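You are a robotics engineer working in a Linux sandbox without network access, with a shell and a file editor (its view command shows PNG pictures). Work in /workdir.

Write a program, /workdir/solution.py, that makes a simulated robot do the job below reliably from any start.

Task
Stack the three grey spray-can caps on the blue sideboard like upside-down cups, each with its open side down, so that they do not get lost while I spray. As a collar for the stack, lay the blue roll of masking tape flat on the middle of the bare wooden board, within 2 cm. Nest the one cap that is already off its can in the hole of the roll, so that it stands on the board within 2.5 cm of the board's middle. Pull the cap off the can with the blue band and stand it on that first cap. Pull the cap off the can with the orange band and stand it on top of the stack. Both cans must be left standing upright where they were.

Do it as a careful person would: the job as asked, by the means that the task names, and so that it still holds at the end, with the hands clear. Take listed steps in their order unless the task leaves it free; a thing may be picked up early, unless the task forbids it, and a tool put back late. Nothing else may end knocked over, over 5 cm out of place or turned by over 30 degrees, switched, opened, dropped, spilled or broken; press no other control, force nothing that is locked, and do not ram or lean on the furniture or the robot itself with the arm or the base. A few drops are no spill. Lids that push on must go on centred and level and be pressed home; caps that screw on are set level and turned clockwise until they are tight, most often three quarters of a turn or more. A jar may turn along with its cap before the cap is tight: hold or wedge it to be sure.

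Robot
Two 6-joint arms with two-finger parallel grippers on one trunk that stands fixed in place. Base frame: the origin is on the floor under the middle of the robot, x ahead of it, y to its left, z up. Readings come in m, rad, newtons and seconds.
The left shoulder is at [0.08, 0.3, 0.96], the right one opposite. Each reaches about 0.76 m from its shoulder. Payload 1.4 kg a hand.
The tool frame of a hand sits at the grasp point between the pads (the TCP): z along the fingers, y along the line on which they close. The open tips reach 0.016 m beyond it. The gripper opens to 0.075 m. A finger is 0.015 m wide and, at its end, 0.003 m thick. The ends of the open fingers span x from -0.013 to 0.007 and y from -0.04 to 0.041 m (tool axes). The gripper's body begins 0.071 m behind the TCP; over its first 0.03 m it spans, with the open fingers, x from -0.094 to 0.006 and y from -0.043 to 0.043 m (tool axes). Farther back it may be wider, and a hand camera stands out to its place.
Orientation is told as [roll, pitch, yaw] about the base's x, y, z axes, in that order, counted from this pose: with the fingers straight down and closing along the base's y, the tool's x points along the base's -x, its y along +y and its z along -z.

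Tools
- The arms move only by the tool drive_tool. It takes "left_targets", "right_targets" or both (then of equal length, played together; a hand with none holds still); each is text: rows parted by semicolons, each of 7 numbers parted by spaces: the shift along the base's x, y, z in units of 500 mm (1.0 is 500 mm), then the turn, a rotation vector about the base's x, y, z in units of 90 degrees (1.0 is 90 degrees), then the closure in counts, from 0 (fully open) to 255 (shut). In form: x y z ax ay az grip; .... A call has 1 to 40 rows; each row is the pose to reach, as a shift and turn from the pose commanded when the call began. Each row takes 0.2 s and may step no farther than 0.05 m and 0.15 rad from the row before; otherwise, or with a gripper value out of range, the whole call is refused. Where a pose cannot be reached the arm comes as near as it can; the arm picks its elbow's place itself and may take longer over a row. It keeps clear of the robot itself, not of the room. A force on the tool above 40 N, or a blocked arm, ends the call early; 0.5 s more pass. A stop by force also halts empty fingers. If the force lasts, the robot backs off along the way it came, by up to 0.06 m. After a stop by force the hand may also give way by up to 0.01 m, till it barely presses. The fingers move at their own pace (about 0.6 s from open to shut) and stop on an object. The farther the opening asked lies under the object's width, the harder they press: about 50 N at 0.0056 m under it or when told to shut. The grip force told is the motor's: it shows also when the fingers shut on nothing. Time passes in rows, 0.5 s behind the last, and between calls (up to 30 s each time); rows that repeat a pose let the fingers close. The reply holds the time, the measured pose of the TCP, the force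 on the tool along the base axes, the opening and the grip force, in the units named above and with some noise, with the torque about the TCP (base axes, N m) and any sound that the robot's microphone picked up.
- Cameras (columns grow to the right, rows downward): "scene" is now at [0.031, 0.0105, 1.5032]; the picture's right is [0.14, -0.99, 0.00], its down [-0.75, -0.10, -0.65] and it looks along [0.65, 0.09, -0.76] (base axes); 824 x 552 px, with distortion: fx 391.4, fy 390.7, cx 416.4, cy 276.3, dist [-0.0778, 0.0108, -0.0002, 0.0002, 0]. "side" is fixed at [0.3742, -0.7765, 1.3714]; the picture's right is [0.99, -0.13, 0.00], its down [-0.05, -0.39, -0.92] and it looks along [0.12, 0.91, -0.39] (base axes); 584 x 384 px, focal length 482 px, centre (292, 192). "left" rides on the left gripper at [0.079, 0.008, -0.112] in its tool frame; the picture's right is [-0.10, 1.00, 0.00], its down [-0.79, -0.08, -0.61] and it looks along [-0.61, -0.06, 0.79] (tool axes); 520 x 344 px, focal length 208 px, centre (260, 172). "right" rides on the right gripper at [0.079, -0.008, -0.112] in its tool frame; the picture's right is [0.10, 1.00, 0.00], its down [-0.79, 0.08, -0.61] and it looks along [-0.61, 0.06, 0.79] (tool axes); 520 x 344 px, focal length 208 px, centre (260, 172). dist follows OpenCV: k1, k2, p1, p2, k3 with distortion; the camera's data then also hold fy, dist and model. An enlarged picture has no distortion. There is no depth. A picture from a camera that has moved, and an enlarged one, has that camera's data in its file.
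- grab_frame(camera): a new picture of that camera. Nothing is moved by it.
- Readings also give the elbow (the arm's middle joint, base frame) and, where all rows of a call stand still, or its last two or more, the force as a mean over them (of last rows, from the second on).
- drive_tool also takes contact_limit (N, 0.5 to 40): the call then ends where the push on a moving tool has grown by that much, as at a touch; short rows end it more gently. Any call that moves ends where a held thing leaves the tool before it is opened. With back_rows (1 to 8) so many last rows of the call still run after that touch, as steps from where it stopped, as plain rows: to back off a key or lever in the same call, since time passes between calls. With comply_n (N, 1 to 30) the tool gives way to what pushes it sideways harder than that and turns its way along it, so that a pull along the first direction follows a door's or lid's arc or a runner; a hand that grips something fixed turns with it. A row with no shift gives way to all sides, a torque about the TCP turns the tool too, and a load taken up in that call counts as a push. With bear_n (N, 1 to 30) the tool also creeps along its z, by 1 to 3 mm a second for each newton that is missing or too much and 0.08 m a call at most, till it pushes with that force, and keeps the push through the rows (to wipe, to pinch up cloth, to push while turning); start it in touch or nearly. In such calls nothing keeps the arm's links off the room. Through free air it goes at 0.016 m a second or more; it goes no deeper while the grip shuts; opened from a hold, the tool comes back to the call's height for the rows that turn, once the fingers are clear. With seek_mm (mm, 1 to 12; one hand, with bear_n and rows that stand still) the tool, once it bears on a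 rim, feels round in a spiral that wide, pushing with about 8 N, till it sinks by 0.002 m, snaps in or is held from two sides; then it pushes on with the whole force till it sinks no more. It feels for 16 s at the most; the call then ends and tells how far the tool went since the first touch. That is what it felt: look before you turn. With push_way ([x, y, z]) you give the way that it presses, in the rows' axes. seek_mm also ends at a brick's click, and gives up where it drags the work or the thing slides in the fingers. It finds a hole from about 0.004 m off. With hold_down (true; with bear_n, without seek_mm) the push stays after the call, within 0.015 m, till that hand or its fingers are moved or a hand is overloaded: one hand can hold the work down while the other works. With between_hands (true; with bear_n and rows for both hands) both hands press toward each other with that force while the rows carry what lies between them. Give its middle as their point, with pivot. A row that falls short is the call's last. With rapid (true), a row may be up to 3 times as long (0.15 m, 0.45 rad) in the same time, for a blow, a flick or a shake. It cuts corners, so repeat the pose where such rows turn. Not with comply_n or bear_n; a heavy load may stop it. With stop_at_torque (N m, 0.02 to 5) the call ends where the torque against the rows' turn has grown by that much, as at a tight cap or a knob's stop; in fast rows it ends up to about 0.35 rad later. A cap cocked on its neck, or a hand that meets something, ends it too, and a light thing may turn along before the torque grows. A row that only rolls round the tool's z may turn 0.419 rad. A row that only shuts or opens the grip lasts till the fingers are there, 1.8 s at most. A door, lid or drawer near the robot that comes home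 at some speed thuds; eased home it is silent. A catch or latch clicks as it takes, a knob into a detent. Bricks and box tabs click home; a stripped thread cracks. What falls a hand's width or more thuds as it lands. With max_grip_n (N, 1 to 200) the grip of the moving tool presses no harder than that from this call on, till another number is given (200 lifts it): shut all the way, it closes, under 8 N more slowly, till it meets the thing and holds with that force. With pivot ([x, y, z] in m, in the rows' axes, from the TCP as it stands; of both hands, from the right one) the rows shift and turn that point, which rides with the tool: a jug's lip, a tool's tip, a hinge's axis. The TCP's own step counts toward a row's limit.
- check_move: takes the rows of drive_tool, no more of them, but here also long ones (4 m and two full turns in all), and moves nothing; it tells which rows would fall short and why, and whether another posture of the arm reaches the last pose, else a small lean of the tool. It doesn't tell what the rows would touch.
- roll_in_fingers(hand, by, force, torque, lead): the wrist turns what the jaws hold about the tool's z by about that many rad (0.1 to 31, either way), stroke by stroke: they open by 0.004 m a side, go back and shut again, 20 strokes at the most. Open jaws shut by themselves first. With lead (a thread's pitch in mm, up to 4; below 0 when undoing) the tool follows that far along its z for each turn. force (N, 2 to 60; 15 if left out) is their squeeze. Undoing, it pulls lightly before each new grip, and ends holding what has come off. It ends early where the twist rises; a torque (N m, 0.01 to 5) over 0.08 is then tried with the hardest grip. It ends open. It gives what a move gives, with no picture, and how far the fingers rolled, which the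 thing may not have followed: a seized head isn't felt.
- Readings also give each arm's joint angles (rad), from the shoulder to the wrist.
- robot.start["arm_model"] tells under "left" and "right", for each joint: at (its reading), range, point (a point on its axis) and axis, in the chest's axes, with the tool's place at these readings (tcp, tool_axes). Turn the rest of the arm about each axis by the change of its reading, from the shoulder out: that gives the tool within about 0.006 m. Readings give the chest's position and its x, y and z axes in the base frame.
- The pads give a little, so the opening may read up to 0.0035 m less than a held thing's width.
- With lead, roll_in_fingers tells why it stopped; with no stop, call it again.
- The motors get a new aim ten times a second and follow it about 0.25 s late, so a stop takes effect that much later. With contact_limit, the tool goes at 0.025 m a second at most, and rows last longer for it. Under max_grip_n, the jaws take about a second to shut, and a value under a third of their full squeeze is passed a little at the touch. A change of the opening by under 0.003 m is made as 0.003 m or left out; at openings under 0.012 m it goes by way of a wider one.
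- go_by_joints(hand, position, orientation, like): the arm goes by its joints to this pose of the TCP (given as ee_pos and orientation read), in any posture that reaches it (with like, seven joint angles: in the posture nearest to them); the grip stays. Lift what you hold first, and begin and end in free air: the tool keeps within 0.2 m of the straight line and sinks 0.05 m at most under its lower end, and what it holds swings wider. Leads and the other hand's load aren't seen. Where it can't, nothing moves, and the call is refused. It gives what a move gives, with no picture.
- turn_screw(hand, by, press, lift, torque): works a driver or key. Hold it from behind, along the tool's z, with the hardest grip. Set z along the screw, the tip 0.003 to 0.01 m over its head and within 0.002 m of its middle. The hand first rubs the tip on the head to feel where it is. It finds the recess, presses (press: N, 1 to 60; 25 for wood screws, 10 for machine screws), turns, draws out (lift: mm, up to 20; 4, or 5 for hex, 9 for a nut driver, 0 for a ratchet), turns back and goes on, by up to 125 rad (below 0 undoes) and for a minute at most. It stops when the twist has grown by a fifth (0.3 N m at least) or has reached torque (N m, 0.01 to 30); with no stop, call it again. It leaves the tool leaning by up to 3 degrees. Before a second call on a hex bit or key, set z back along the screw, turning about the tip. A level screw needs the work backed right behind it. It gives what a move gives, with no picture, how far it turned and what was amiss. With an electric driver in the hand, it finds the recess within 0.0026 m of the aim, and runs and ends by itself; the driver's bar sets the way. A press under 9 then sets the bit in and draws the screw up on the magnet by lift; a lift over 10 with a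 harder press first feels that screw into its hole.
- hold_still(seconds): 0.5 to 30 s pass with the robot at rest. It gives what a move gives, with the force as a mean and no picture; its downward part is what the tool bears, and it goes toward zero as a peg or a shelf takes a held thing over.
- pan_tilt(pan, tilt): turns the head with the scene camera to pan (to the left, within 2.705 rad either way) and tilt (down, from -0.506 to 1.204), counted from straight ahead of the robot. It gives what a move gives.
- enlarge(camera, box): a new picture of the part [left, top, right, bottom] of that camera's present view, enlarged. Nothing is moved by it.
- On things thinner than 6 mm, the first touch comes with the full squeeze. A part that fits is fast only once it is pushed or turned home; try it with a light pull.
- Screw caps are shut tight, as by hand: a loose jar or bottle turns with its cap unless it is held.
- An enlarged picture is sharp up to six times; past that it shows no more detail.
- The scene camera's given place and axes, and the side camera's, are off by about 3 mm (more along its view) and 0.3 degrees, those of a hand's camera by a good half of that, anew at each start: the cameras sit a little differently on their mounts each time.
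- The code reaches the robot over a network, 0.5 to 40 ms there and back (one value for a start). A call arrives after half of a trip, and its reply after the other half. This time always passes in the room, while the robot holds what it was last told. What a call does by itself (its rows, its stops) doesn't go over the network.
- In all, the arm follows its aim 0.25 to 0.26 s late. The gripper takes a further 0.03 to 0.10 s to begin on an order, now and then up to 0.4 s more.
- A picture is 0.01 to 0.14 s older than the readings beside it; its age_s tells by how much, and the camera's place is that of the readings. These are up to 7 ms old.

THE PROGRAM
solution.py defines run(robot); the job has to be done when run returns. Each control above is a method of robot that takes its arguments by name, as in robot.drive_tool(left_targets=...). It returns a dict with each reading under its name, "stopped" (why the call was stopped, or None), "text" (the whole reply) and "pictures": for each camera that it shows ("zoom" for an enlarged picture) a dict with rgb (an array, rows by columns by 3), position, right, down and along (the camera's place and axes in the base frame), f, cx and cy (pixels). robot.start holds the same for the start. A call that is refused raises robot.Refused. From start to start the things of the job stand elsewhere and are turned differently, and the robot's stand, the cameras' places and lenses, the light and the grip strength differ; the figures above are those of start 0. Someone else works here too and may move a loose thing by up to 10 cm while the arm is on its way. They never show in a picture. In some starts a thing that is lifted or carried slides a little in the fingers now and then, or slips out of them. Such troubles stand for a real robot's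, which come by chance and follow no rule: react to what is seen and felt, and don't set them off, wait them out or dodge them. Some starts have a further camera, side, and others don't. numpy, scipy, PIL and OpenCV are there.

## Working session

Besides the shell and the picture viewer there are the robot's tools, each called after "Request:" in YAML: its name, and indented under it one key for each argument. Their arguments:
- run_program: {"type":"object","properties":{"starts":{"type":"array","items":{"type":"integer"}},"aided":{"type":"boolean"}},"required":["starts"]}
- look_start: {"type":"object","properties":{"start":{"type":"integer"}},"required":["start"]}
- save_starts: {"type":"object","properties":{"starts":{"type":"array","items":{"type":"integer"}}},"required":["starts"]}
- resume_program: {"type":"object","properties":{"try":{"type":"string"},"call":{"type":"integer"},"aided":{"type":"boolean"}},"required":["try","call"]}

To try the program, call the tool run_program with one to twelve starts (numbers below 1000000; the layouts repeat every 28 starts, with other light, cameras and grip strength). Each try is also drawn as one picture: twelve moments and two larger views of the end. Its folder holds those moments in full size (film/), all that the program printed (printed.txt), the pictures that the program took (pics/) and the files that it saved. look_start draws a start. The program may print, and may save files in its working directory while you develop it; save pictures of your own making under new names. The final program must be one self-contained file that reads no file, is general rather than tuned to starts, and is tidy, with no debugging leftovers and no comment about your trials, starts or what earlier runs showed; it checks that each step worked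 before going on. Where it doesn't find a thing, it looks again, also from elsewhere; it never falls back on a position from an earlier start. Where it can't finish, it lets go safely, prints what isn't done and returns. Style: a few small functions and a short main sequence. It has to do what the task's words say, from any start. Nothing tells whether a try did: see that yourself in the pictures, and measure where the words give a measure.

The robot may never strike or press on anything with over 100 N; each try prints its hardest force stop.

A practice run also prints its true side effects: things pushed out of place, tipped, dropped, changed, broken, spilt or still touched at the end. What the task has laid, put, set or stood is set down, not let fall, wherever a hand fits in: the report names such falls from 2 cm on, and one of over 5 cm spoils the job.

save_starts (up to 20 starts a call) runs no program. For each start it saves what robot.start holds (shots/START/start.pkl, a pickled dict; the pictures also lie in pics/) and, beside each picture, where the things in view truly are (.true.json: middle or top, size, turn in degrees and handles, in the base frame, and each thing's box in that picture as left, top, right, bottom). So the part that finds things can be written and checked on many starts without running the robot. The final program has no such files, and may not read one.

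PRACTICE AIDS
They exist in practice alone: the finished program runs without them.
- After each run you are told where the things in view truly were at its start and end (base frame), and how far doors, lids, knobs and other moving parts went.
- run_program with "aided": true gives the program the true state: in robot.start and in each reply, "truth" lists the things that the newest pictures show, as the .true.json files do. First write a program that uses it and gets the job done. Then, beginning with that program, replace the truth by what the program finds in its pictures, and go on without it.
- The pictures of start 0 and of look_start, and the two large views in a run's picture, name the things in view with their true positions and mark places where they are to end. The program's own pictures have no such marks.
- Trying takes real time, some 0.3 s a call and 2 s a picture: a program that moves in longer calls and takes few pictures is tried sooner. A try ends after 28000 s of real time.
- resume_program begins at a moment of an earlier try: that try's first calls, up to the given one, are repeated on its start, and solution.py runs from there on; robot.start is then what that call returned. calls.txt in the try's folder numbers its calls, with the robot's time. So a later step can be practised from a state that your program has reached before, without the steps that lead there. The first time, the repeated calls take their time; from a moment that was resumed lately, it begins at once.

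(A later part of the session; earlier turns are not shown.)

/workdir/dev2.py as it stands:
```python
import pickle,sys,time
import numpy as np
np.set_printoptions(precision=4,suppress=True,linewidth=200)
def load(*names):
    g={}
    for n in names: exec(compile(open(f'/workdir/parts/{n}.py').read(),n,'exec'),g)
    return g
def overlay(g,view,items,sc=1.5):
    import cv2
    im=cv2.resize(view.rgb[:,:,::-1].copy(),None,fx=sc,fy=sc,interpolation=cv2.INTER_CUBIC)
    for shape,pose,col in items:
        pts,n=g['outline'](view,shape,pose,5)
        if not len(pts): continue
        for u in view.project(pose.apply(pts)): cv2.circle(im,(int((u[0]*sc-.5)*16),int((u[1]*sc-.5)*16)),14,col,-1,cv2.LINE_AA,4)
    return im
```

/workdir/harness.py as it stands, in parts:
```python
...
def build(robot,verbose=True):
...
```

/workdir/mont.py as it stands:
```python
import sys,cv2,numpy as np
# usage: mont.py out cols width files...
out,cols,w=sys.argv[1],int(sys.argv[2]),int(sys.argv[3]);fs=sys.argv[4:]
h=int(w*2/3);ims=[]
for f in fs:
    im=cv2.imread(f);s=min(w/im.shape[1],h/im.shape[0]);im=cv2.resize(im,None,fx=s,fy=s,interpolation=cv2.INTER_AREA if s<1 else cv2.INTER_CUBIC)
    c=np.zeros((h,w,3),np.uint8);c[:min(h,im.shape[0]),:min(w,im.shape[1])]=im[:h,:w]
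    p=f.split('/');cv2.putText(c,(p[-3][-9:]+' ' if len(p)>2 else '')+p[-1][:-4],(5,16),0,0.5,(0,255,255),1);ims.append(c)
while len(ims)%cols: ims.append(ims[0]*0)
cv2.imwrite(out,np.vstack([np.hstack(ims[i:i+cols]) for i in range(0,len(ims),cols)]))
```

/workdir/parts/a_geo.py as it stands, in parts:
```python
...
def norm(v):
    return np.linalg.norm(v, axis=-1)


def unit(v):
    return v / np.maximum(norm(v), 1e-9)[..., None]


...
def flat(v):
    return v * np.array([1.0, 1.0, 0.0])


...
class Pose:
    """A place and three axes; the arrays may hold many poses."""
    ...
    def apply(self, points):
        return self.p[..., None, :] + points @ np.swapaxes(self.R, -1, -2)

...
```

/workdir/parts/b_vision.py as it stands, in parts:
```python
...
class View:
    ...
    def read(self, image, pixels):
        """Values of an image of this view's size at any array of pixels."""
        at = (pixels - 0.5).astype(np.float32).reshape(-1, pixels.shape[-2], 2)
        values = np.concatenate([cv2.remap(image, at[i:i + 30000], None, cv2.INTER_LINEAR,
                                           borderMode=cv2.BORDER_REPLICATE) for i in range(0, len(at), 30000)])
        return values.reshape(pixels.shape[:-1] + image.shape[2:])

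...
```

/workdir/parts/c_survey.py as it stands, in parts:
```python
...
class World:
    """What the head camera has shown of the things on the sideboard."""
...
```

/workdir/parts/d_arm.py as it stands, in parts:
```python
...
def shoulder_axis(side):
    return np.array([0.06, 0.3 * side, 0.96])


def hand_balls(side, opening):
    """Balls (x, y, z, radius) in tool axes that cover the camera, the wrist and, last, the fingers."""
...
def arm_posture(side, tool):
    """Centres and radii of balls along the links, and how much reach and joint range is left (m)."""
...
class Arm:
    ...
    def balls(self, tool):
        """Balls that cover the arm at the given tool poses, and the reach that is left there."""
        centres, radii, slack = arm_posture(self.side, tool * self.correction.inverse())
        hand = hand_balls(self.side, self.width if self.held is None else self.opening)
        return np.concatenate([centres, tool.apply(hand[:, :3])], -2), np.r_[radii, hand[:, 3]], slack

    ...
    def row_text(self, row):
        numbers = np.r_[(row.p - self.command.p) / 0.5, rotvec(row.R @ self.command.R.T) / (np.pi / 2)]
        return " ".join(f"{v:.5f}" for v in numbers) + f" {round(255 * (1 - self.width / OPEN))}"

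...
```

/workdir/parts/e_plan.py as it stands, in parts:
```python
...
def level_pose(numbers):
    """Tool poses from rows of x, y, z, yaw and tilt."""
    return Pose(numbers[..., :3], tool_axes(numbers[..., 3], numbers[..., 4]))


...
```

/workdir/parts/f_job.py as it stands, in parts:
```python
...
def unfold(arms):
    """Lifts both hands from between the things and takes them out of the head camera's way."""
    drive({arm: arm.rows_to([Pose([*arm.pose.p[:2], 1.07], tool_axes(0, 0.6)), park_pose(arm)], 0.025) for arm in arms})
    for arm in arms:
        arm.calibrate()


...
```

```bash
cd /workdir; grep -B4 -A2 "    T " runs/020_start2/log.txt | tail -22 | cut -c1-200
cat > t14.py <<'EOF'
import pickle,numpy as np
from dev2 import load
g=load('a_geo','b_vision','c_survey','d_arm');globals().update(g)
def joints(side,tool):
    x,y,z=(tool.R[...,i] for i in range(3))
    cross=tool.p-0.0445*x-0.1655*z
    out=unit(flat(cross-shoulder_axis(side)));across=np.cross(UP,out)
    link=unit(z-dot(z,across)*across)
    c,r,s=arm_posture(side,tool)
    return np.array([shoulder_axis(side),shoulder_axis(side)+.02*out,c[2],c[3],cross,cross]),np.array([UP,across,across,across,np.cross(across,link),z])
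for s in (0,1,2,10):
  D=pickle.load(open(f'runs/020_start{s}/cal.pkl','rb'))
  for side in (1,-1):
    A=[];b=[];names=[]
    for sd,name,q,rp,rR,sp,sR,tp,tR in D:
        if sd!=side: continue
        rd=Pose(rp,rR);seen=rd*Pose(sp,sR);o,a=joints(side,rd)
        mid=seen.p+seen.R[:,2]*g[name].height/2; tm=tp+UP*g[name].height/2
        J=np.c_[np.cross(a,mid-o)/0.004,np.cross(a,seen.R[:,2])[:,:2]/0.017].T
        A.append(J);b.append(np.r_[(tm-mid)/0.004,(UP-seen.R[:,2])[:2]/0.017]);names.append((name,np.degrees(np.arccos(-rR[2,2])).round(),np.degrees(np.arctan2(rR[1,2],rR[0,2])).round(),round(q,2)))
    def solve(n):
        return np.linalg.lstsq(np.vstack(A[:n]+[np.diag(1/np.array([.02,.02,.02,.04,.04,.04]))]),np.r_[np.concatenate(b[:n]),np.zeros(6)],rcond=None)[0]
    x=solve(len(A));x1=solve(1);x2=solve(2)
    print('start',s,'side',side,'n',len(A),'dq',np.degrees(x).round(1),'from1',np.degrees(x1).round(1))
    for lab,xx in(('none',0*x),('1',x1),('2',x2),('all',x)):
        r=np.array([bb-AA@xx for AA,bb in zip(A,b)])
        print('   ',lab,'pos rms %.1f max %.1f'%(4*np.sqrt((r[:,:3]**2).sum(1).mean()),4*norm(r[:,:3]).max()),'tilt rms %.1f max %.1f'%(np.sqrt((r[:,3:]**2).sum(1).mean()),norm(r[:,3:]).max()))
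    if s==0 and side==1:
        for n,rr in zip(names,r): print('      ',n,(rr*[4,4,4,1,1]).round(1))
EOF
python3 t14.py
```

```text
#1 4s     T ('maskin', [0.393, 0.141, 0.812], 0) ('bare s', [0.625, -0.028, 0.809], 0) ('lid', [0.456, -0.03, 0.826], 0) ('spray ', [0.542, 0.22, 0.889], 0) ('lid', [0.542, 0.22, 0.973], 0) ('spray ',
#1 4s     d l [0.2991 0.4176 1.0815] yt [26.4 59.7] lead [ 1.  2. -1.] [ 0.1 -0.4  0.1] F [ 1.2 -3.3  2.2] 0.075
#1 4s     d r [ 0.2974 -0.4183  1.0809] yt [-26.3  59.8] lead [ 3. -2. -1.] [ 0.2 -0.5 -0.3] F [ 0.2  4.2 -1.1] 0.075
--
#58 146s   fit TAPE hand [0.3944 0.1432 0.7999] d [-0.2  0.8 -0.1] tilt 0.4 q 0.88
#59 149s SHORT right hand out of reach, approached as far as the arm can: row 6 (row 6: the arm would meet the robot's body; short by 0.008 m and 0.052 rad)
#60 149s   fit TAPE hand [0.3955 0.1424 0.7997] d [ 1.  -0.  -0.3] tilt 0.5 q 0.96
#62 154s   fit CAP hand [ 0.4586 -0.0328  0.7992] d [ 1.4 -3.5 -0.8] tilt 0.4 q 0.88
#63 159s     T ('spray ', [0.387, -0.174, 0.889], 0) ('lid', [0.387, -0.174, 0.973], 0)
#64 159s   fit CAP hand [ 0.46   -0.0297  0.7984] d [ 2.8 -0.3 -1.6] tilt 1.1 q 0.93
#65 165s     T ('spray ', [0.471, -0.204, 0.889], 0) ('lid', [0.471, -0.204, 0.973], 0)
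#66 165s   fit BOARD hand [ 0.6271 -0.0275  0.7998] d [ 0.8  0.3 -0.2] tilt 0.4 q 1.00
#67 167s SHORT right hand out of reach, approached as far as the arm can: row 2 (row 2: the arm is stretched; short by 0.016 m and 0.105 rad)
start 0 side 1 n 15 dq [-0.6 -2.8  2.6 -3.2 -0.2  3.5] from1 [-0.6 -1.7 -0.2 -0.7 -0.7  2.5]
    none pos rms 26.0 max 68.5 tilt rms 4.8 max 6.9
    1 pos rms 20.4 max 63.1 tilt rms 1.5 max 3.1
    2 pos rms 20.5 max 64.7 tilt rms 1.1 max 2.7
    all pos rms 18.8 max 62.5 tilt rms 1.1 max 2.4
       ('TAPE', np.float64(47.0), np.float64(-12.0), np.float64(1.0)) [-1.2  0.3  8.3 -0.5 -0.3]
       ('TAPE', np.float64(46.0), np.float64(-63.0), np.float64(0.98)) [-1.5  5.8  0.4 -0.  -1.1]
       ('TAPE', np.float64(46.0), np.float64(37.0), np.float64(1.0)) [-2.1 -8.6  6.9 -0.9 -0.1]
       ('CAP', np.float64(46.0), np.float64(-43.0), np.float64(1.0)) [ 0.1 -4.9 -0.2 -0.2 -0.5]
       ('CAP', np.float64(46.0), np.float64(-93.0), np.float64(1.0)) [ 1.6 -2.  -6.  -0.4 -0.8]
       ('CAP', np.float64(46.0), np.float64(6.0), np.float64(1.0)) [-3.5 -7.6 -0.1  0.3 -0.8]
       ('CAP', np.float64(61.0), np.float64(-43.0), np.float64(0.94)) [-1.3 -3.4  1.6  0.4 -0.6]
       ('CAP', np.float64(66.0), np.float64(-93.0), np.float64(0.97)) [ 1.5  2.7 -8.2  0.  -2.1]
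       ('CAP', np.float64(66.0), np.float64(6.0), np.float64(0.96)) [-7.9 -9.7  1.3  0.1 -0.3]
       ('BOARD', np.float64(62.0), np.float64(-34.0), np.float64(0.99)) [-3.6  0.5 -5.3 -0.7  0.1]
       ('BOARD', np.float64(67.0), np.float64(16.0), np.float64(0.93)) [-14.1  -4.7  -3.9  -0.8  -0.8]
       ('CAN', np.float64(78.0), np.float64(-89.0), np.float64(0.85)) [ 3.6 59.3 19.6 -0.  -0. ]
       ('CAN', np.float64(78.0), np.float64(-9.0), np.float64(0.78)) [-9.5  1.5 -7.4  0.9 -0.7]
       ('CAN', np.float64(77.0), np.float64(-8.0), np.float64(0.88)) [-10.1   1.5  -1.3  -2.2   1. ]
       ('CAN', np.float64(78.0), np.float64(32.0), np.float64(0.87)) [-13.9  -7.3   2.8  -1.   -0.1]
start 0 side -1 n 17 dq [-0.4 -1.5  2.2 -2.3 -2.  -1.8] from1 [ 0.1 -0.3  0.2 -0.7  0.1 -0.3]
    none pos rms 12.9 max 21.1 tilt rms 2.4 max 3.8
    1 pos rms 11.9 max 18.1 tilt rms 1.8 max 2.8
    2 pos rms 10.9 max 17.1 tilt rms 1.5 max 2.4
    all pos rms 7.9 max 14.2 tilt rms 1.0 max 1.9
start 1 side 1 n 17 dq [-0.4 -2.3  3.  -3.8  0.6 -0.9] from1 [-0.1 -1.4 -0.  -0.9  0.7 -0.6]
    none pos rms 18.7 max 28.3 tilt rms 4.1 max 7.4
    1 pos rms 10.9 max 19.8 tilt rms 2.4 max 6.5
    2 pos rms 11.1 max 19.6 tilt rms 2.4 max 6.4
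    all pos rms 7.3 max 15.3 tilt rms 2.3 max 6.1
start 1 side -1 n 9 dq [ 0.1 -0.2  1.1 -1.4 -0.5 -0.8] from1 [ 0.1 -0.2 -0.   0.1 -0.1 -0.1]
    none pos rms 6.4 max 9.3 tilt rms 1.8 max 4.2
    1 pos rms 6.5 max 9.9 tilt rms 1.8 max 4.3
    2 pos rms 3.7 max 6.1 tilt rms 1.9 max 5.3
    all pos rms 3.4 max 5.8 tilt rms 1.8 max 4.7
start 2 side 1 n 16 dq [ 0.4  1.5 -1.3  2.5 -1.1  2.1] from1 [ 0.3  1.2  0.2  0.6 -1.9  1.5]
    none pos rms 18.7 max 25.7 tilt rms 4.5 max 7.8
    1 pos rms 6.9 max 13.0 tilt rms 2.5 max 7.0
    2 pos rms 6.4 max 9.2 tilt rms 2.4 max 6.8
    all pos rms 6.1 max 9.3 tilt rms 2.2 max 6.6
start 2 side -1 n 12 dq [ 0.1 -0.3 -0.1  0.3  0.9  0.1] from1 [-0.1 -0.1 -0.   0.1  0.1 -0. ]
    none pos rms 5.6 max 11.3 tilt rms 2.9 max 6.0
    1 pos rms 5.1 max 10.2 tilt rms 2.9 max 5.9
    2 pos rms 5.4 max 11.1 tilt rms 3.0 max 6.1
    all pos rms 5.9 max 10.4 tilt rms 2.7 max 5.3
start 10 side 1 n 10 dq [-0.3 -0.3 -0.  -1.2  1.8  5.3] from1 [-0.9 -0.6 -0.3 -0.6 -0.8  2.7]
    none pos rms 12.6 max 17.2 tilt rms 4.0 max 5.5
    1 pos rms 10.4 max 18.2 tilt rms 2.5 max 3.7
    2 pos rms 4.9 max 8.8 tilt rms 1.2 max 2.0
    all pos rms 4.2 max 7.9 tilt rms 1.1 max 2.1
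start 10 side -1 n 9 dq [ 0.7 -0.7  0.5 -1.4  1.5 -2.7] from1 [ 0.4 -0.5 -0.2 -0.8  1.4 -2.3]
    none pos rms 11.9 max 15.1 tilt rms 2.8 max 4.0
    1 pos rms 4.9 max 8.7 tilt rms 1.0 max 1.7
    2 pos rms 4.6 max 7.8 tilt rms 1.0 max 1.7
    all pos rms 3.9 max 7.1 tilt rms 0.9 max 1.6
```

```bash
cd /workdir; python3 - <<'EOF'
s=open('t14.py').read()
a=s.index("    def solve(n)")
s=s[:a]+'''    def solve(ids):
        return np.linalg.lstsq(np.vstack([A[i] for i in ids]+[np.diag(1/np.array([.015,.035,.035,.04,.04,.04]))]),np.r_[np.concatenate([b[i] for i in ids]),np.zeros(6)],rcond=None)[0]
    N=[n[0] for n in names];ok=[i for i in range(len(A)) if norm(b[i][:3])<12]
    f=lambda n:[i for i in range(len(N)) if N[i]==n]
    sets={'T':f('TAPE')[:1],'TT':f('TAPE')[:2],'TB':f('TAPE')[:1]+f('BOARD')[:1],'TTB':f('TAPE')[:2]+f('BOARD')[:1],'TCB':f('TAPE')[:1]+f('CAP')[1:2]+f('BOARD')[:1],'all':[i for i in ok if N[i]!='CAN']}
    out=[]
    for lab,ids in sets.items():
        xx=solve(ids);r=np.array([b[i]-A[i]@xx for i in ok]);rt=np.array([b[i]-A[i]@xx for i in ok if N[i]!='CAN'])
        out.append('%s %.1f/%.1f %.1f/%.1f'%(lab,4*np.sqrt((r[:,:3]**2).sum(1).mean()),4*norm(r[:,:3]).max(),np.sqrt((rt[:,3:]**2).sum(1).mean()),norm(rt[:,3:]).max()))
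    print(s,side,' | '.join(out),np.degrees(xx).round(1))
    print('      can',[((b[i]-A[i]@xx)*[4,4,4,1,1]).round().astype(int).tolist() for i in f('CAN')])
'''
open('t15.py','w').write(s)
EOF
python3 t15.py; grep "fit CAN hand" runs/020_start0/log.txt | cut -c1-120; grep "fit CAN hand" runs/020_start2/log.txt | cut -c1-120;  sed -n '/#57/,/#67/p' runs/020_start2/calls.txt | head
```

```text
0 1 T 14.9/22.2 1.3/2.1 | TT 14.0/22.7 0.9/1.4 | TB 10.7/18.7 1.2/2.0 | TTB 10.6/17.3 0.8/1.4 | TCB 9.8/17.5 0.8/1.5 | all 8.9/16.1 0.8/1.2 [-1.4 -1.8  1.3 -2.6 -0.9  3.5]
      can [[6, 66, 25, 0, 0], [-4, 7, -4, 1, 0], [-15, 5, 1, -3, 1], [-16, -1, 3, -1, 0]]
0 -1 T 11.6/17.6 1.9/2.7 | TT 10.6/16.4 1.5/2.4 | TB 11.1/16.7 1.6/2.6 | TTB 10.2/15.7 1.3/2.2 | TCB 8.4/14.8 0.9/1.3 | all 8.1/15.1 0.8/1.3 [-0.5 -1.3  1.9 -2.2 -2.1 -1.8]
      can [[-5, 1, 10, 1, 0], [-3, 3, 8, -1, 0], [-9, -10, -1, 0, 1], [-11, -5, -8, -2, 0], [-9, -9, -3, 0, 2]]
1 1 T 11.1/19.9 2.4/6.5 | TT 10.9/19.3 2.3/6.2 | TB 9.4/17.5 2.3/6.4 | TTB 9.6/17.5 2.3/6.2 | TCB 9.2/17.4 2.2/5.8 | all 7.3/15.8 2.0/6.0 [-0.4 -2.4  3.3 -4.2  0.6 -0.9]
      can [[0, -1, -2, 0, -1], [-1, 14, -7, 0, -5], [-3, -3, -4, -1, -1], [-7, 6, 3, 2, -1], [-1, -1, 3, 2, 1]]
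1 -1 T 6.5/9.8 1.8/4.3 | TT 3.6/5.9 2.0/5.2 | TB 4.2/6.5 1.9/4.9 | TTB 3.7/6.1 2.0/5.1 | TCB 5.2/8.2 1.8/3.7 | all 3.6/5.8 1.9/4.7 [ 0.1 -0.1  0.9 -1.1 -0.5 -0.5]
      can [[-2, -4, 2, -1, 0], [2, -1, -2, -1, 1]]
2 1 T 7.9/11.9 1.4/2.4 | TT 6.9/10.8 1.1/1.8 | TB 6.4/10.0 1.5/2.5 | TTB 6.4/9.5 1.2/1.9 | TCB 6.3/9.1 1.4/2.2 | all 6.1/9.4 0.8/1.4 [ 0.4  1.7 -1.5  2.5 -1.2  2.3]
      can [[-1, 7, -1, 0, 0], [0, 7, -1, 1, -4], [2, 5, 1, 2, -1], [-2, -6, 1, -1, 0], [1, -8, 4, 1, -1], [-4, -8, -1, 5, 5]]
2 -1 T 5.1/10.3 0.6/1.1 | TT 5.4/11.1 0.6/1.1 | TB 5.1/10.3 0.6/1.1 | TTB 5.3/10.9 0.5/1.1 | TCB 5.3/10.9 0.6/1.1 | all 5.5/11.4 0.5/1.0 [ 0.  -0.3  0.3 -0.2  0.1  0.2]
      can [[3, -11, -1, -1, 5], [3, -9, -1, -1, 6], [3, -10, -2, -1, 6]]
10 1 T 10.2/17.5 2.1/3.4 | TT 5.0/9.1 0.9/1.2 | TB 10.2/17.5 2.1/3.4 | TTB 5.0/9.1 0.9/1.2 | TCB 8.3/13.9 1.8/2.9 | all 4.3/8.6 0.8/1.3 [-0.2 -0.1 -0.4 -1.   1.9  5.2]
      can [[-2, 3, 3, 0, -1], [-1, 0, 1, 1, -1], [-8, -1, -2, -2, 0]]
10 -1 T 5.0/9.3 0.6/0.8 | TT 4.6/8.2 0.5/0.7 | TB 5.0/9.3 0.6/0.8 | TTB 4.6/8.2 0.5/0.7 | TCB 4.6/8.9 0.6/0.8 | all 4.2/8.2 0.4/0.5 [ 0.5 -0.9  0.5 -1.4  1.2 -2.8]
      can [[-4, 0, 6, 0, -1], [0, -3, -1, 1, 2], [-4, -2, -7, -1, 0]]
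#38 89s   fit CAN hand [ 0.5423 -0.2715  0.777 ] d [ -8.8 -51.7 -23. ] tilt 4.2 q 0.85
#40 95s   fit CAN hand [ 0.5631 -0.2144  0.8009] d [12.   5.3  0.9] tilt 3.0 q 0.78
#42 102s   fit CAN hand [0.5702 0.2515 0.7979] d [ 4.5  1.9 -2.1] tilt 1.9 q 0.88
#44 107s   fit CAN hand [0.5771 0.2605 0.7992] d [11.5 10.9 -0.8] tilt 3.0 q 0.87
#74 204s   fit CAN hand [ 0.5607 -0.2212  0.7855] d [  9.6  -1.5 -14.5] tilt 1.4 q 0.88
#76 209s   fit CAN hand [ 0.5533 -0.2241  0.7943] d [ 2.2 -4.3 -5.7] tilt 1.5 q 0.85
#78 216s   fit CAN hand [0.5751 0.2626 0.7929] d [ 9.4 13.  -7.1] tilt 1.8 q 0.88
#80 221s   fit CAN hand [0.572  0.2521 0.8052] d [6.4 2.5 5.2] tilt 0.3 q 0.92
#82 227s   fit CAN hand [0.5722 0.2627 0.7949] d [ 6.6 13.1 -5.1] tilt 3.2 q 0.90
#36 75s   fit CAN hand [ 0.4039 -0.1871  0.8075] d [ 0.8 -9.6  7.5] tilt 0.5 q 0.87
#38 79s   fit CAN hand [ 0.4067 -0.196   0.8031] d [  3.6 -18.5   3.1] tilt 3.9 q 0.91
#40 84s   fit CAN hand [ 0.4004 -0.1863  0.8002] d [-2.7 -8.8  0.2] tilt 3.1 q 0.87
#42 91s   fit CAN hand [0.5454 0.2272 0.8029] d [1.1 6.1 2.9] tilt 1.3 q 0.86
#44 96s   fit CAN hand [0.5507 0.2268 0.796 ] d [ 6.4  5.7 -4. ] tilt 2.7 q 0.88
#46 102s   fit CAN hand [0.5553 0.2345 0.7984] d [11.  13.4 -1.6] tilt 4.4 q 0.84
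#70 170s   fit CAN hand [0.5389 0.2401 0.8007] d [-5.4 19.   0.7] tilt 5.3 q 0.82
#72 172s   fit CAN hand [0.5397 0.2391 0.8011] d [-4.6 18.   1.1] tilt 5.8 q 0.84
#74 174s   fit CAN hand [0.5393 0.2402 0.8015] d [-5.  19.1  1.5] tilt 5.9 q 0.86
```

```bash
cd /workdir; ls runs/020_start2/film; python3 mont.py /tmp/m.png 3 620 runs/020_start0/fits/038* runs/020_start0/fits/040* runs/020_start2/fits/070* runs/020_start2/fits/046* runs/020_start2/fits/064* runs/020_start2/fits/066* $(ls runs/020_start2/film/*|tail -5|head -3)
```

```text
00_0s.png
01_6s.png
02_16s.png
03_31s.png
04_42s.png
05_62s.png
06_85s.png
07_101s.png
08_123s.png
09_141s.png
10_159s.png
11_176s.png
```

View /tmp/m.png

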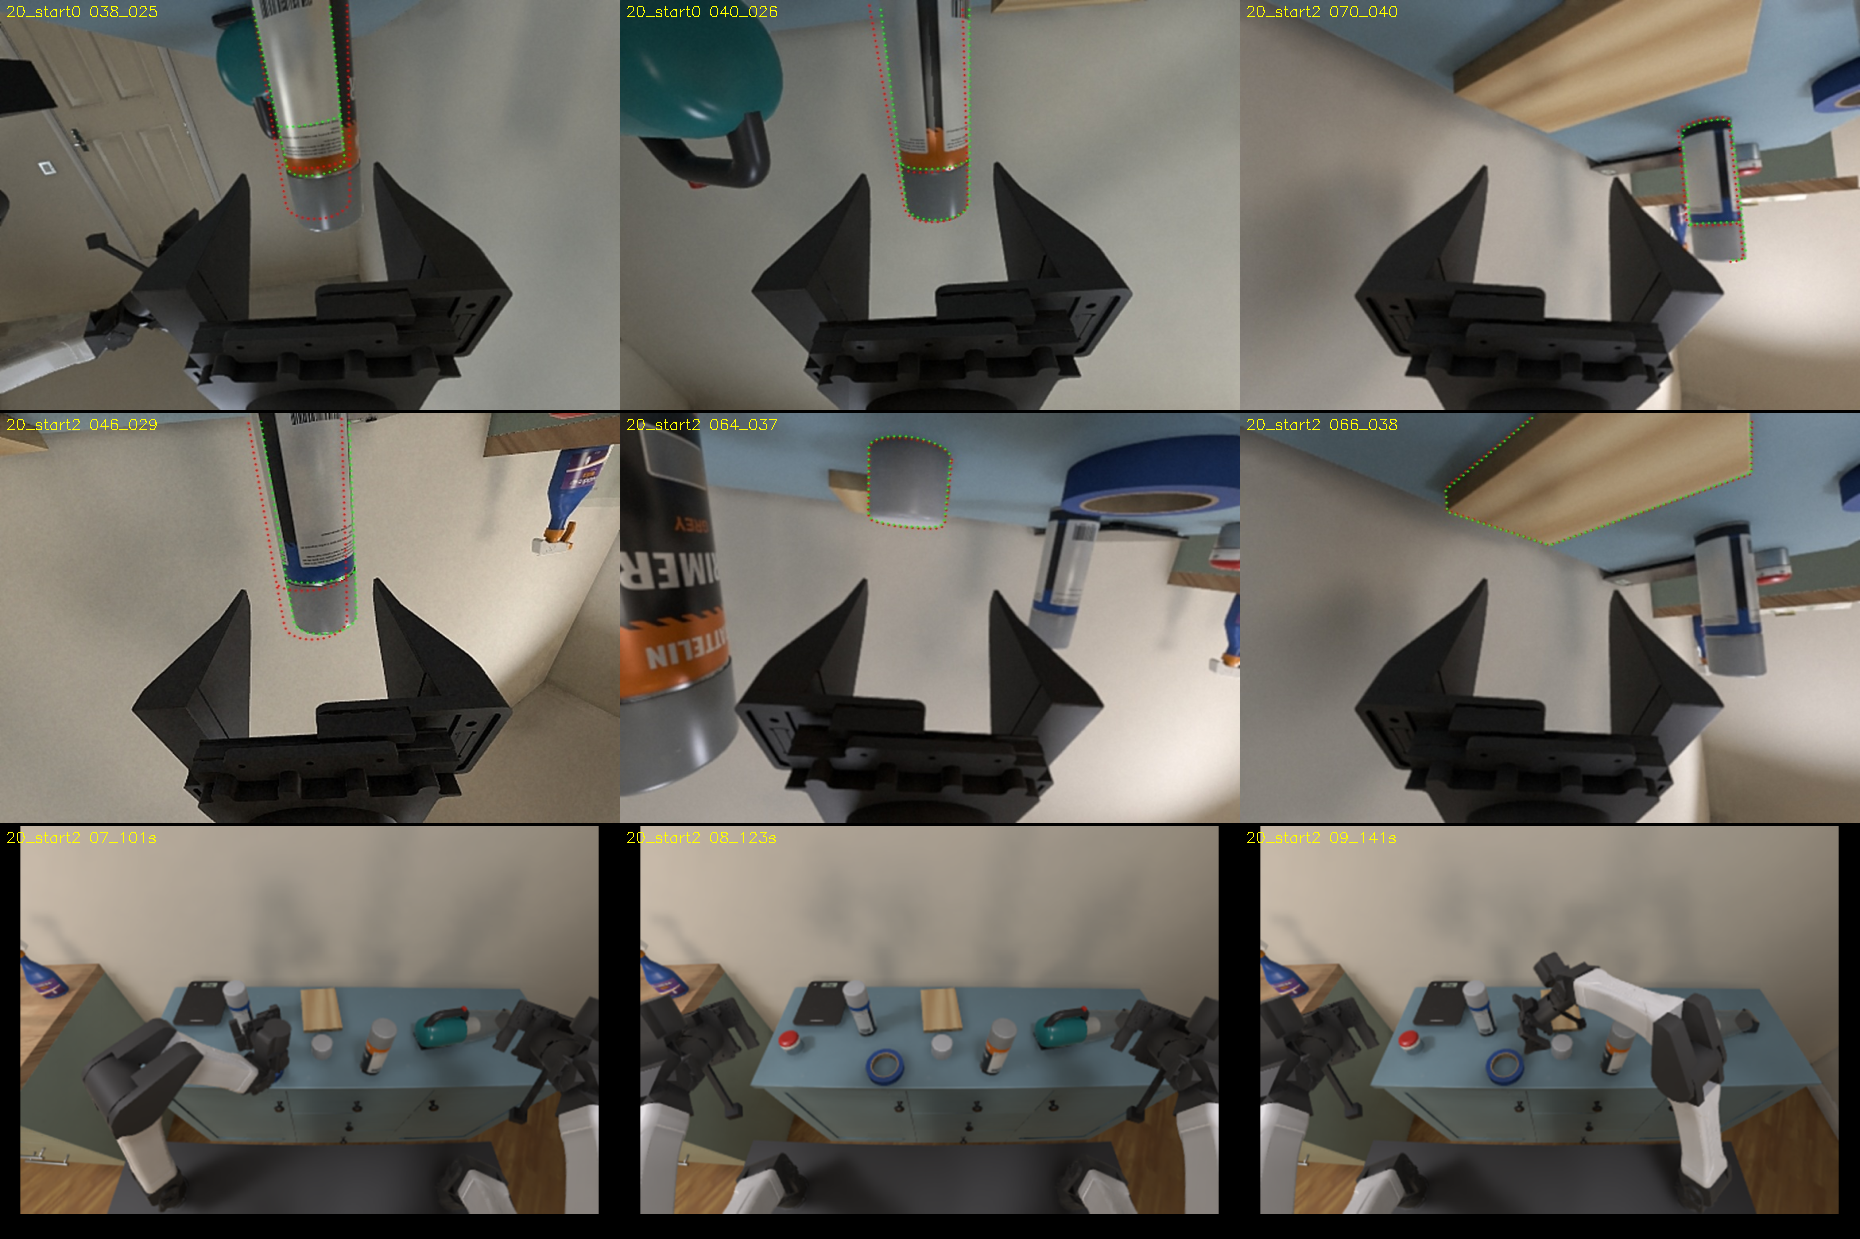

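```bash
cd /workdir; cat > solution.py <<'EOF'
import sys; sys.path.insert(0,'/workdir')
import harness,pickle,numpy as np
def run(robot):
    g,rb=harness.build(robot)
    globals().update({k:v for k,v in g.items() if k!='run'})
    world=World(rb)
    arms=left,right=Arm(rb,world,"left"),Arm(rb,world,"right")
    left.other,right.other=right,left
    unfold(arms)
    rnd=np.random.default_rng(0);data=[]
    while len(data)<700:
        n=rnd.uniform([0.15,-0.25,0.83,-1.9,0.5],[0.45,0.45,1.08,1.0,1.57])
        tool=level_pose(n)
        c,r,slack=left.balls(tool)
        if slack<0.006 or c[:,0].min()>0.2: continue
        if (c[3:,0]-r[3:]).min()>0.17: continue
        t=robot.check_move(left_targets=left.row_text(tool))['text']
        data.append((n,t))
    pickle.dump(data,open('body.pkl','wb'))
    r=robot.drive_tool(left_targets="; ".join("%.2f 0 0 0 0 0 0"%(0.09*i) for i in range(1,14)));print(r['text'][:700],r['stopped'],r.keys())
    for i in range(2):
        r=robot.drive_tool(left_targets="-0.06 0 0 0 0 0 0");print(r['left_ee_pos'])
EOF
```

```text
(no output)
```

Request:
run_program:
  starts: [2]
  aided: true

```text
start 2: the program ran to its end; ended at 25 s after 706 calls; force stops 0; side effects: none; picture: runs/021_start2/film.png
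truly, at the start (base frame, m): masking tape middle [0.393, 0.141, 0.812], turned -116.0 degrees; bare sample board middle [0.625, -0.028, 0.809], turned -175.0 degrees; lid middle [0.456, -0.03, 0.826], turned 90.0 degrees; spray can middle [0.542, 0.22, 0.889], turned 155.0 degrees; lid middle [0.542, 0.22, 0.973], turned 155.0 degrees; spray can middle [0.402, -0.178, 0.889], turned 166.0 degrees; lid middle [0.402, -0.178, 0.973], turned 166.0 degrees; dial middle [0.466, 0.45, 0.848], turned to 0.0 degrees (shut 0.0, open 355.0); kitchen timer middle [0.466, 0.45, 0.817], turned 90.0 degrees; hand vacuum power button middle [0.506, -0.442, 0.952], slid to -0.0 (shut 0.0, open 0.002); hand vacuum middle [0.52, -0.521, 0.876], turned 100.0 degrees; kitchen scale middle [0.656, 0.4, 0.809], turned 90.0 degrees; top sideboard drawer middle [0.474, -0.15, 0.63], slid to 0.0 (shut 0.0, open 0.308); kitchen scale tare button middle [0.742, 0.455, 0.819], slid to -0.0 (shut 0.0, open 0.002)
truly, at the end (base frame, m): masking tape middle [0.393, 0.141, 0.812], turned -116.0 degrees; bare sample board middle [0.625, -0.028, 0.809], turned -175.0 degrees; lid middle [0.456, -0.03, 0.826], turned 90.0 degrees; spray can middle [0.542, 0.22, 0.889], turned 155.0 degrees; lid middle [0.542, 0.22, 0.973], turned 155.0 degrees; spray can middle [0.402, -0.178, 0.889], turned 166.0 degrees; lid middle [0.402, -0.178, 0.973], turned 166.0 degrees; hand vacuum power button middle [0.506, -0.442, 0.952], slid to -0.0 (shut 0.0, open 0.002); kitchen scale middle [0.656, 0.4, 0.809], turned 90.0 degrees; dial middle [0.466, 0.45, 0.848], turned to 0.0 degrees (shut 0.0, open 355.0); kitchen scale tare button middle [0.742, 0.455, 0.819], slid to -0.0 (shut 0.0, open 0.002);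 kitchen timer middle [0.466, 0.45, 0.817], turned 90.0 degrees; hand vacuum middle [0.52, -0.521, 0.876], turned 100.0 degrees
truly, parts that move: dial turns from 0 (shut) to 355 (open) degrees: 0 at the start, 0 to 0 on the way, 0 at the end; hand vacuum power button slides from 0 (shut) to 2 (open) mm: -0 at the start, -0 to -0 on the way, -0 at the end; top sideboard drawer slides from 0 (shut) to 308 (open) mm: 0 at the start, 0 to 0 on the way, 0 at the end; kitchen scale tare button slides from 0 (shut) to 2 (open) mm: -0 at the start, -0 to -0 on the way, -0 at the end
time: 23.4
left_ee_pos: [0.6821, 0.4226, 1.0984]
left_orientation: [-0.037, -1.091, 0.496]
left_ft_force: [-6.4, -0.4, -0.5]
left_wrist_torque: [-0.02, -0.11, -0.02]
left_opening: 0.075
left_grasp_force: 0.0
left_joint angles: [-0.133, 0.939, 0.0, 0.314, 0.82, 1.855, 0.171]
left_elbow: [0.2909, 0.3311, 1.116]
left hand out of reach, approached as far as the arm can: row 9 (row 9: the arm is stretched; short by 0.023 m and 0.0 rad)
right_ee_pos: [0.2983, -0.4186, 1.0808]
right_orientation: [-0.019, -1.042, -0.441]
right_ft_force: [1.2, -0.1, 1.7]
right_wrist_torque: [-0.03, 0.06, 0.04]
right_opening: 0.075
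right_grasp_force: 0.0
right_joint angles: [-0.457, -0.737, 0.0, 2.208, 0.627, 1.576, - None dict_keys(['stopped', 'text', 'time', 'left_ee_pos', 'left_orientation', 'left_ft_force', 'left_wrist_torque', 'left_opening', 'left_grasp_force', 'left_joint angles', 'left_elbow', 'left hand out of reach, approached as far as the arm can', 'right_ee_pos', 'right_orientation', 'right_ft_force', 'right_wrist_torque', 'right_opening', 'right_grasp_force', 'right_joint angles', 'right_elbow', "left joints allow a turn about the tool's z of", 'chest position', 'chest axes', 'head pan, tilt', 'truth', 'pictures'])
[0.6526, 0.4205, 1.071]
[0.6243, 0.4176, 1.0828]
```

```bash
cd /workdir; cat > t16.py <<'EOF'
import pickle,numpy as np,collections,re
from dev2 import load
g=load('a_geo','b_vision','c_survey','d_arm','e_plan');globals().update(g)
D=pickle.load(open('runs/021_start2/body.pkl','rb'))
print(collections.Counter(re.sub(r'[-\d.]+','#',t)[:160] for n,t in D).most_common(8))
N=np.array([n for n,t in D]);bad=np.array(["meet" in t for n,t in D])
tool=level_pose(N);c,r,s=arm_posture(1,tool);h=hand_balls(1,0.075)
C=np.concatenate([c,tool.apply(h[:,:3])],1);R=np.r_[r,h[:,3]]
print(bad.sum())
import itertools
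best=[]
for mx,mr,px,pz in itertools.product([-0.05,0,0.03],[0.04,0.06,0.08,0.1,0.12,0.14],[0.1,0.13,0.16,0.19,0.22],[0.8,0.83,0.86,0.89,0.92]):
    g1=(np.hypot(C[:,3:,0]-mx,C[:,3:,1])-mr-R[3:]).min(1)
    g2=(np.hypot(np.maximum(C[:,3:,0]-px,0),np.maximum(C[:,3:,2]-pz,0))-R[3:]).min(1)
    p=np.minimum(g1,g2)<0
    best.append(((p&~bad).sum()+3*(~p&bad).sum(),(p&~bad).sum(),(~p&bad).sum(),mx,mr,px,pz))
print(sorted(best)[:5])
for i in np.where(bad)[0][:25]: print(N[i,:3].round(2),np.degrees(N[i,3:]).round(),'wrist',C[i,3].round(2),'cam',C[i,10].round(2),D[i][1][-90:].replace('\n',' '))
EOF
python3 t16.py
```

```text
[('every row is in reach', 615), ("left hand would fall short: row # (row #: the arm would meet the robot's body; short by # m and # rad; no clear posture reaches the last pose from here; it does", 48), ("left hand would fall short: row # (row #: the arm would meet the robot's body; short by # m and # rad; another posture of the arm reaches the last pose)", 25), ("left hand would fall short: row # (row #: the arm would meet the robot's body; short by # m and # rad; no clear posture reaches the last pose from here)", 11), ('left hand would fall short: row # (row #: the arm would meet the other arm; short by # m and # rad; no clear posture reaches the last pose from here; it does wi', 1)]
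85
[(np.int64(114), np.int64(54), np.int64(20), -0.05, 0.04, 0.16, 0.92), (np.int64(116), np.int64(56), np.int64(20), -0.05, 0.06, 0.16, 0.92), (np.int64(117), np.int64(60), np.int64(19), -0.05, 0.08, 0.16, 0.92), (np.int64(118), np.int64(58), np.int64(20), 0, 0.04, 0.16, 0.92), (np.int64(124), np.int64(28), np.int64(32), -0.05, 0.04, 0.16, 0.89)]
[0.15 0.01 0.85] [-0. 45.] wrist [0.07 0.01 1.07] cam [0.01 0.02 0.87] 's body; short by 0.041 m and 0.035 rad; no clear posture reaches the last pose from here)
[0.29 0.03 0.89] [16. 68.] wrist [ 0.15 -0.01  1.07] cam [ 0.14 -0.    0.85] rom here; it does with the tool turned by [-0.122, 0.157, -0.175] rad about the base axes)
[0.26 0.15 0.96] [-50.  68.] wrist [0.11 0.28 1.1 ] cam [0.17 0.27 0.93] 's body; short by 0.125 m and 0.576 rad; another posture of the arm reaches the last pose)
[0.21 0.05 0.96] [-77.  76.] wrist [0.12 0.25 1.06] cam [0.19 0.19 0.9 ] 's body; short by 0.253 m and 1.152 rad; another posture of the arm reaches the last pose)
[0.17 0.12 0.87] [25. 30.] wrist [0.13 0.1  1.11] cam [0.05 0.07 0.93] e from here; it does with the tool turned by [0.07, 0.244, 0.087] rad about the base axes)
[0.28 0.01 0.86] [-38.  67.] wrist [0.14 0.16 1.  ] cam [0.17 0.11 0.83] from here; it does with the tool turned by [-0.087, 0.07, -0.244] rad about the base axes)
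[0.21 0.4  0.88] [-16.  65.] wrist [0.09 0.45 1.06] cam [0.07 0.45 0.85] 's body; short by 0.024 m and 0.087 rad; another posture of the arm reaches the last pose)
[0.19 0.18 0.9 ] [-45.  39.] wrist [0.1  0.26 1.11] cam [0.09 0.29 0.94] rom here; it does with the tool turned by [-0.279, 0.279, -0.332] rad about the base axes)
[0.24 0.17 0.92] [13. 65.] wrist [0.11 0.15 1.1 ] cam [0.09 0.14 0.89] t's body; short by 0.178 m and 0.14 rad; another posture of the arm reaches the last pose)
[0.21 0.18 0.83] [-90.  39.] wrist [0.19 0.25 1.06] cam [0.22 0.32 0.88] e from here; it does with the tool turned by [0.0, 0.209, -0.157] rad about the base axes)
[ 0.26 -0.1   0.93] [-36.  90.] wrist [0.11 0.07 0.98] cam [ 0.17 -0.02  0.85] ose from here; it does with the tool turned by [0.0, 0.0, -0.262] rad about the base axes)
[0.17 0.02 0.91] [-14.  69.] wrist [0.04 0.08 1.08] cam [0.03 0.06 0.88] 's body; short by 0.317 m and 0.506 rad; another posture of the arm reaches the last pose)
[0.15 0.19 0.91] [-4. 44.] wrist [0.07 0.21 1.13] cam [0.   0.21 0.93] 's body; short by 0.208 m and 0.384 rad; another posture of the arm reaches the last pose)
[0.23 0.24 0.97] [-36.  69.] wrist [0.07 0.3  1.11] cam [0.12 0.34 0.93] from here; it does with the tool turned by [-0.07, 0.052, -0.244] rad about the base axes)
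[ 0.27 -0.16  0.86] [-22.  64.] wrist [ 0.14 -0.05  1.02] cam [ 0.13 -0.09  0.84] se from here; it does with the tool turned by [0.105, 0.244, 0.0] rad about the base axes)
[ 0.16 -0.12  0.85] [-53.  71.] wrist [0.07 0.06 0.98] cam [0.08 0.   0.81] 's body; short by 0.461 m and 1.082 rad; no clear posture reaches the last pose from here)
[0.24 0.28 0.9 ] [19. 30.] wrist [0.17 0.27 1.13] cam [0.11 0.24 0.96] e from here; it does with the tool turned by [-0.087, 0.244, 0.0] rad about the base axes)
[ 0.17 -0.09  0.85] [-84.  36.] wrist [0.15 0.01 1.07] cam [0.16 0.05 0.9 ] 's body; short by 0.402 m and 1.361 rad; no clear posture reaches the last pose from here)
[0.19 0.32 0.91] [-16.  32.] wrist [0.11 0.32 1.14] cam [0.06 0.36 0.97] from here; it does with the tool turned by [-0.209, 0.052, -0.14] rad about the base axes)
[ 0.19 -0.25  0.93] [-37.  61.] wrist [ 0.09 -0.12  1.1 ] cam [ 0.08 -0.15  0.92] from here; it does with the tool turned by [-0.105, 0.07, -0.227] rad about the base axes)
[0.16 0.21 0.83] [-100.   30.] wrist [0.16 0.26 1.07] cam [0.2  0.34 0.9 ] 's body; short by 0.068 m and 0.436 rad; no clear posture reaches the last pose from here)
[0.24 0.06 0.87] [-41.  64.] wrist [0.11 0.2  1.01] cam [0.13 0.16 0.84] se from here; it does with the tool turned by [0.175, 0.192, 0.0] rad about the base axes)
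[0.25 0.17 0.88] [-33.  44.] wrist [0.14 0.24 1.09] cam [0.13 0.25 0.91] 's body; short by 0.191 m and 0.628 rad; another posture of the arm reaches the last pose)
[ 0.3  -0.13  0.89] [-7. 66.] wrist [ 0.15 -0.07  1.06] cam [ 0.15 -0.1   0.86] rom here; it does with the tool turned by [-0.052, 0.192, -0.175] rad about the base axes)
[0.2  0.21 0.88] [-47.  29.] wrist [0.14 0.25 1.11] cam [0.12 0.31 0.95] rom here; it does with the tool turned by [-0.157, 0.175, -0.122] rad about the base axes)
```

```bash
cd /workdir; cat >> t16.py <<'EOF'
print()
for X in (0.15,0.17,0.19,0.21):
  for Z in (0.9,0.95,1.0,2):
    p=(C[:,10,0]<X)&(C[:,10,2]<Z);print(X,Z,'fp',(p&~bad).sum(),'fn',(~p&bad).sum(),end=' | ')
  print()
p=(C[:,10,0]<0.19)&(C[:,10,2]<1.0)
for i in np.where(bad&~p)[0]: print(N[i,:3].round(2),np.degrees(N[i,3:]).round(),'wrist',C[i,3].round(2),'cam',C[i,10].round(2),'sl',s[i].round(3),re.findall('short by.*?rad',D[i][1]))
EOF
python3 t16.py | sed -n '/^$/,$p'
```

```text
0.15 0.9 fp 13 fn 49 | 0.15 0.95 fp 38 fn 35 | 0.15 1.0 fp 69 fn 25 | 0.15 2 fp 120 fn 23 | 
0.17 0.9 fp 21 fn 42 | 0.17 0.95 fp 53 fn 26 | 0.17 1.0 fp 89 fn 16 | 0.17 2 fp 153 fn 14 | 
0.19 0.9 fp 32 fn 38 | 0.19 0.95 fp 78 fn 18 | 0.19 1.0 fp 124 fn 8 | 0.19 2 fp 209 fn 6 | 
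0.21 0.9 fp 52 fn 34 | 0.21 0.95 fp 101 fn 14 | 0.21 1.0 fp 158 fn 4 | 0.21 2 fp 255 fn 2 | 
[0.21 0.18 0.83] [-90.  39.] wrist [0.19 0.25 1.06] cam [0.22 0.32 0.88] sl 0.03 ['short by 0.012 m and 0.07 rad']
[0.16 0.21 0.83] [-100.   30.] wrist [0.16 0.26 1.07] cam [0.2  0.34 0.9 ] sl 0.024 ['short by 0.068 m and 0.436 rad']
[0.19 0.35 1.01] [16. 52.] wrist [0.04 0.29 1.19] cam [0.04 0.32 1.02] sl 0.032 ['short by 0.033 m and 0.052 rad']
[0.17 0.18 1.03] [-49.  56.] wrist [0.05 0.31 1.2 ] cam [0.08 0.3  1.03] sl 0.037 ['short by 0.015 m and 0.07 rad']
[ 0.25 -0.06  0.88] [-62.  73.] wrist [0.15 0.13 0.99] cam [0.19 0.07 0.83] sl 0.036 ['short by 0.106 m and 0.314 rad']
[ 0.17 -0.09  0.98] [-101.   88.] wrist [0.16 0.13 1.03] cam [0.2  0.03 0.9 ] sl 0.043 ['short by 0.358 m and 1.501 rad']
[ 0.29 -0.1   0.84] [-51.  76.] wrist [0.16 0.09 0.94] cam [0.21 0.02 0.78] sl 0.026 ['short by 0.188 m and 0.454 rad']
[ 0.19 -0.01  0.86] [-104.   35.] wrist [0.18 0.08 1.09] cam [0.23 0.13 0.91] sl 0.075 ['short by 0.275 m and 1.292 rad']
```

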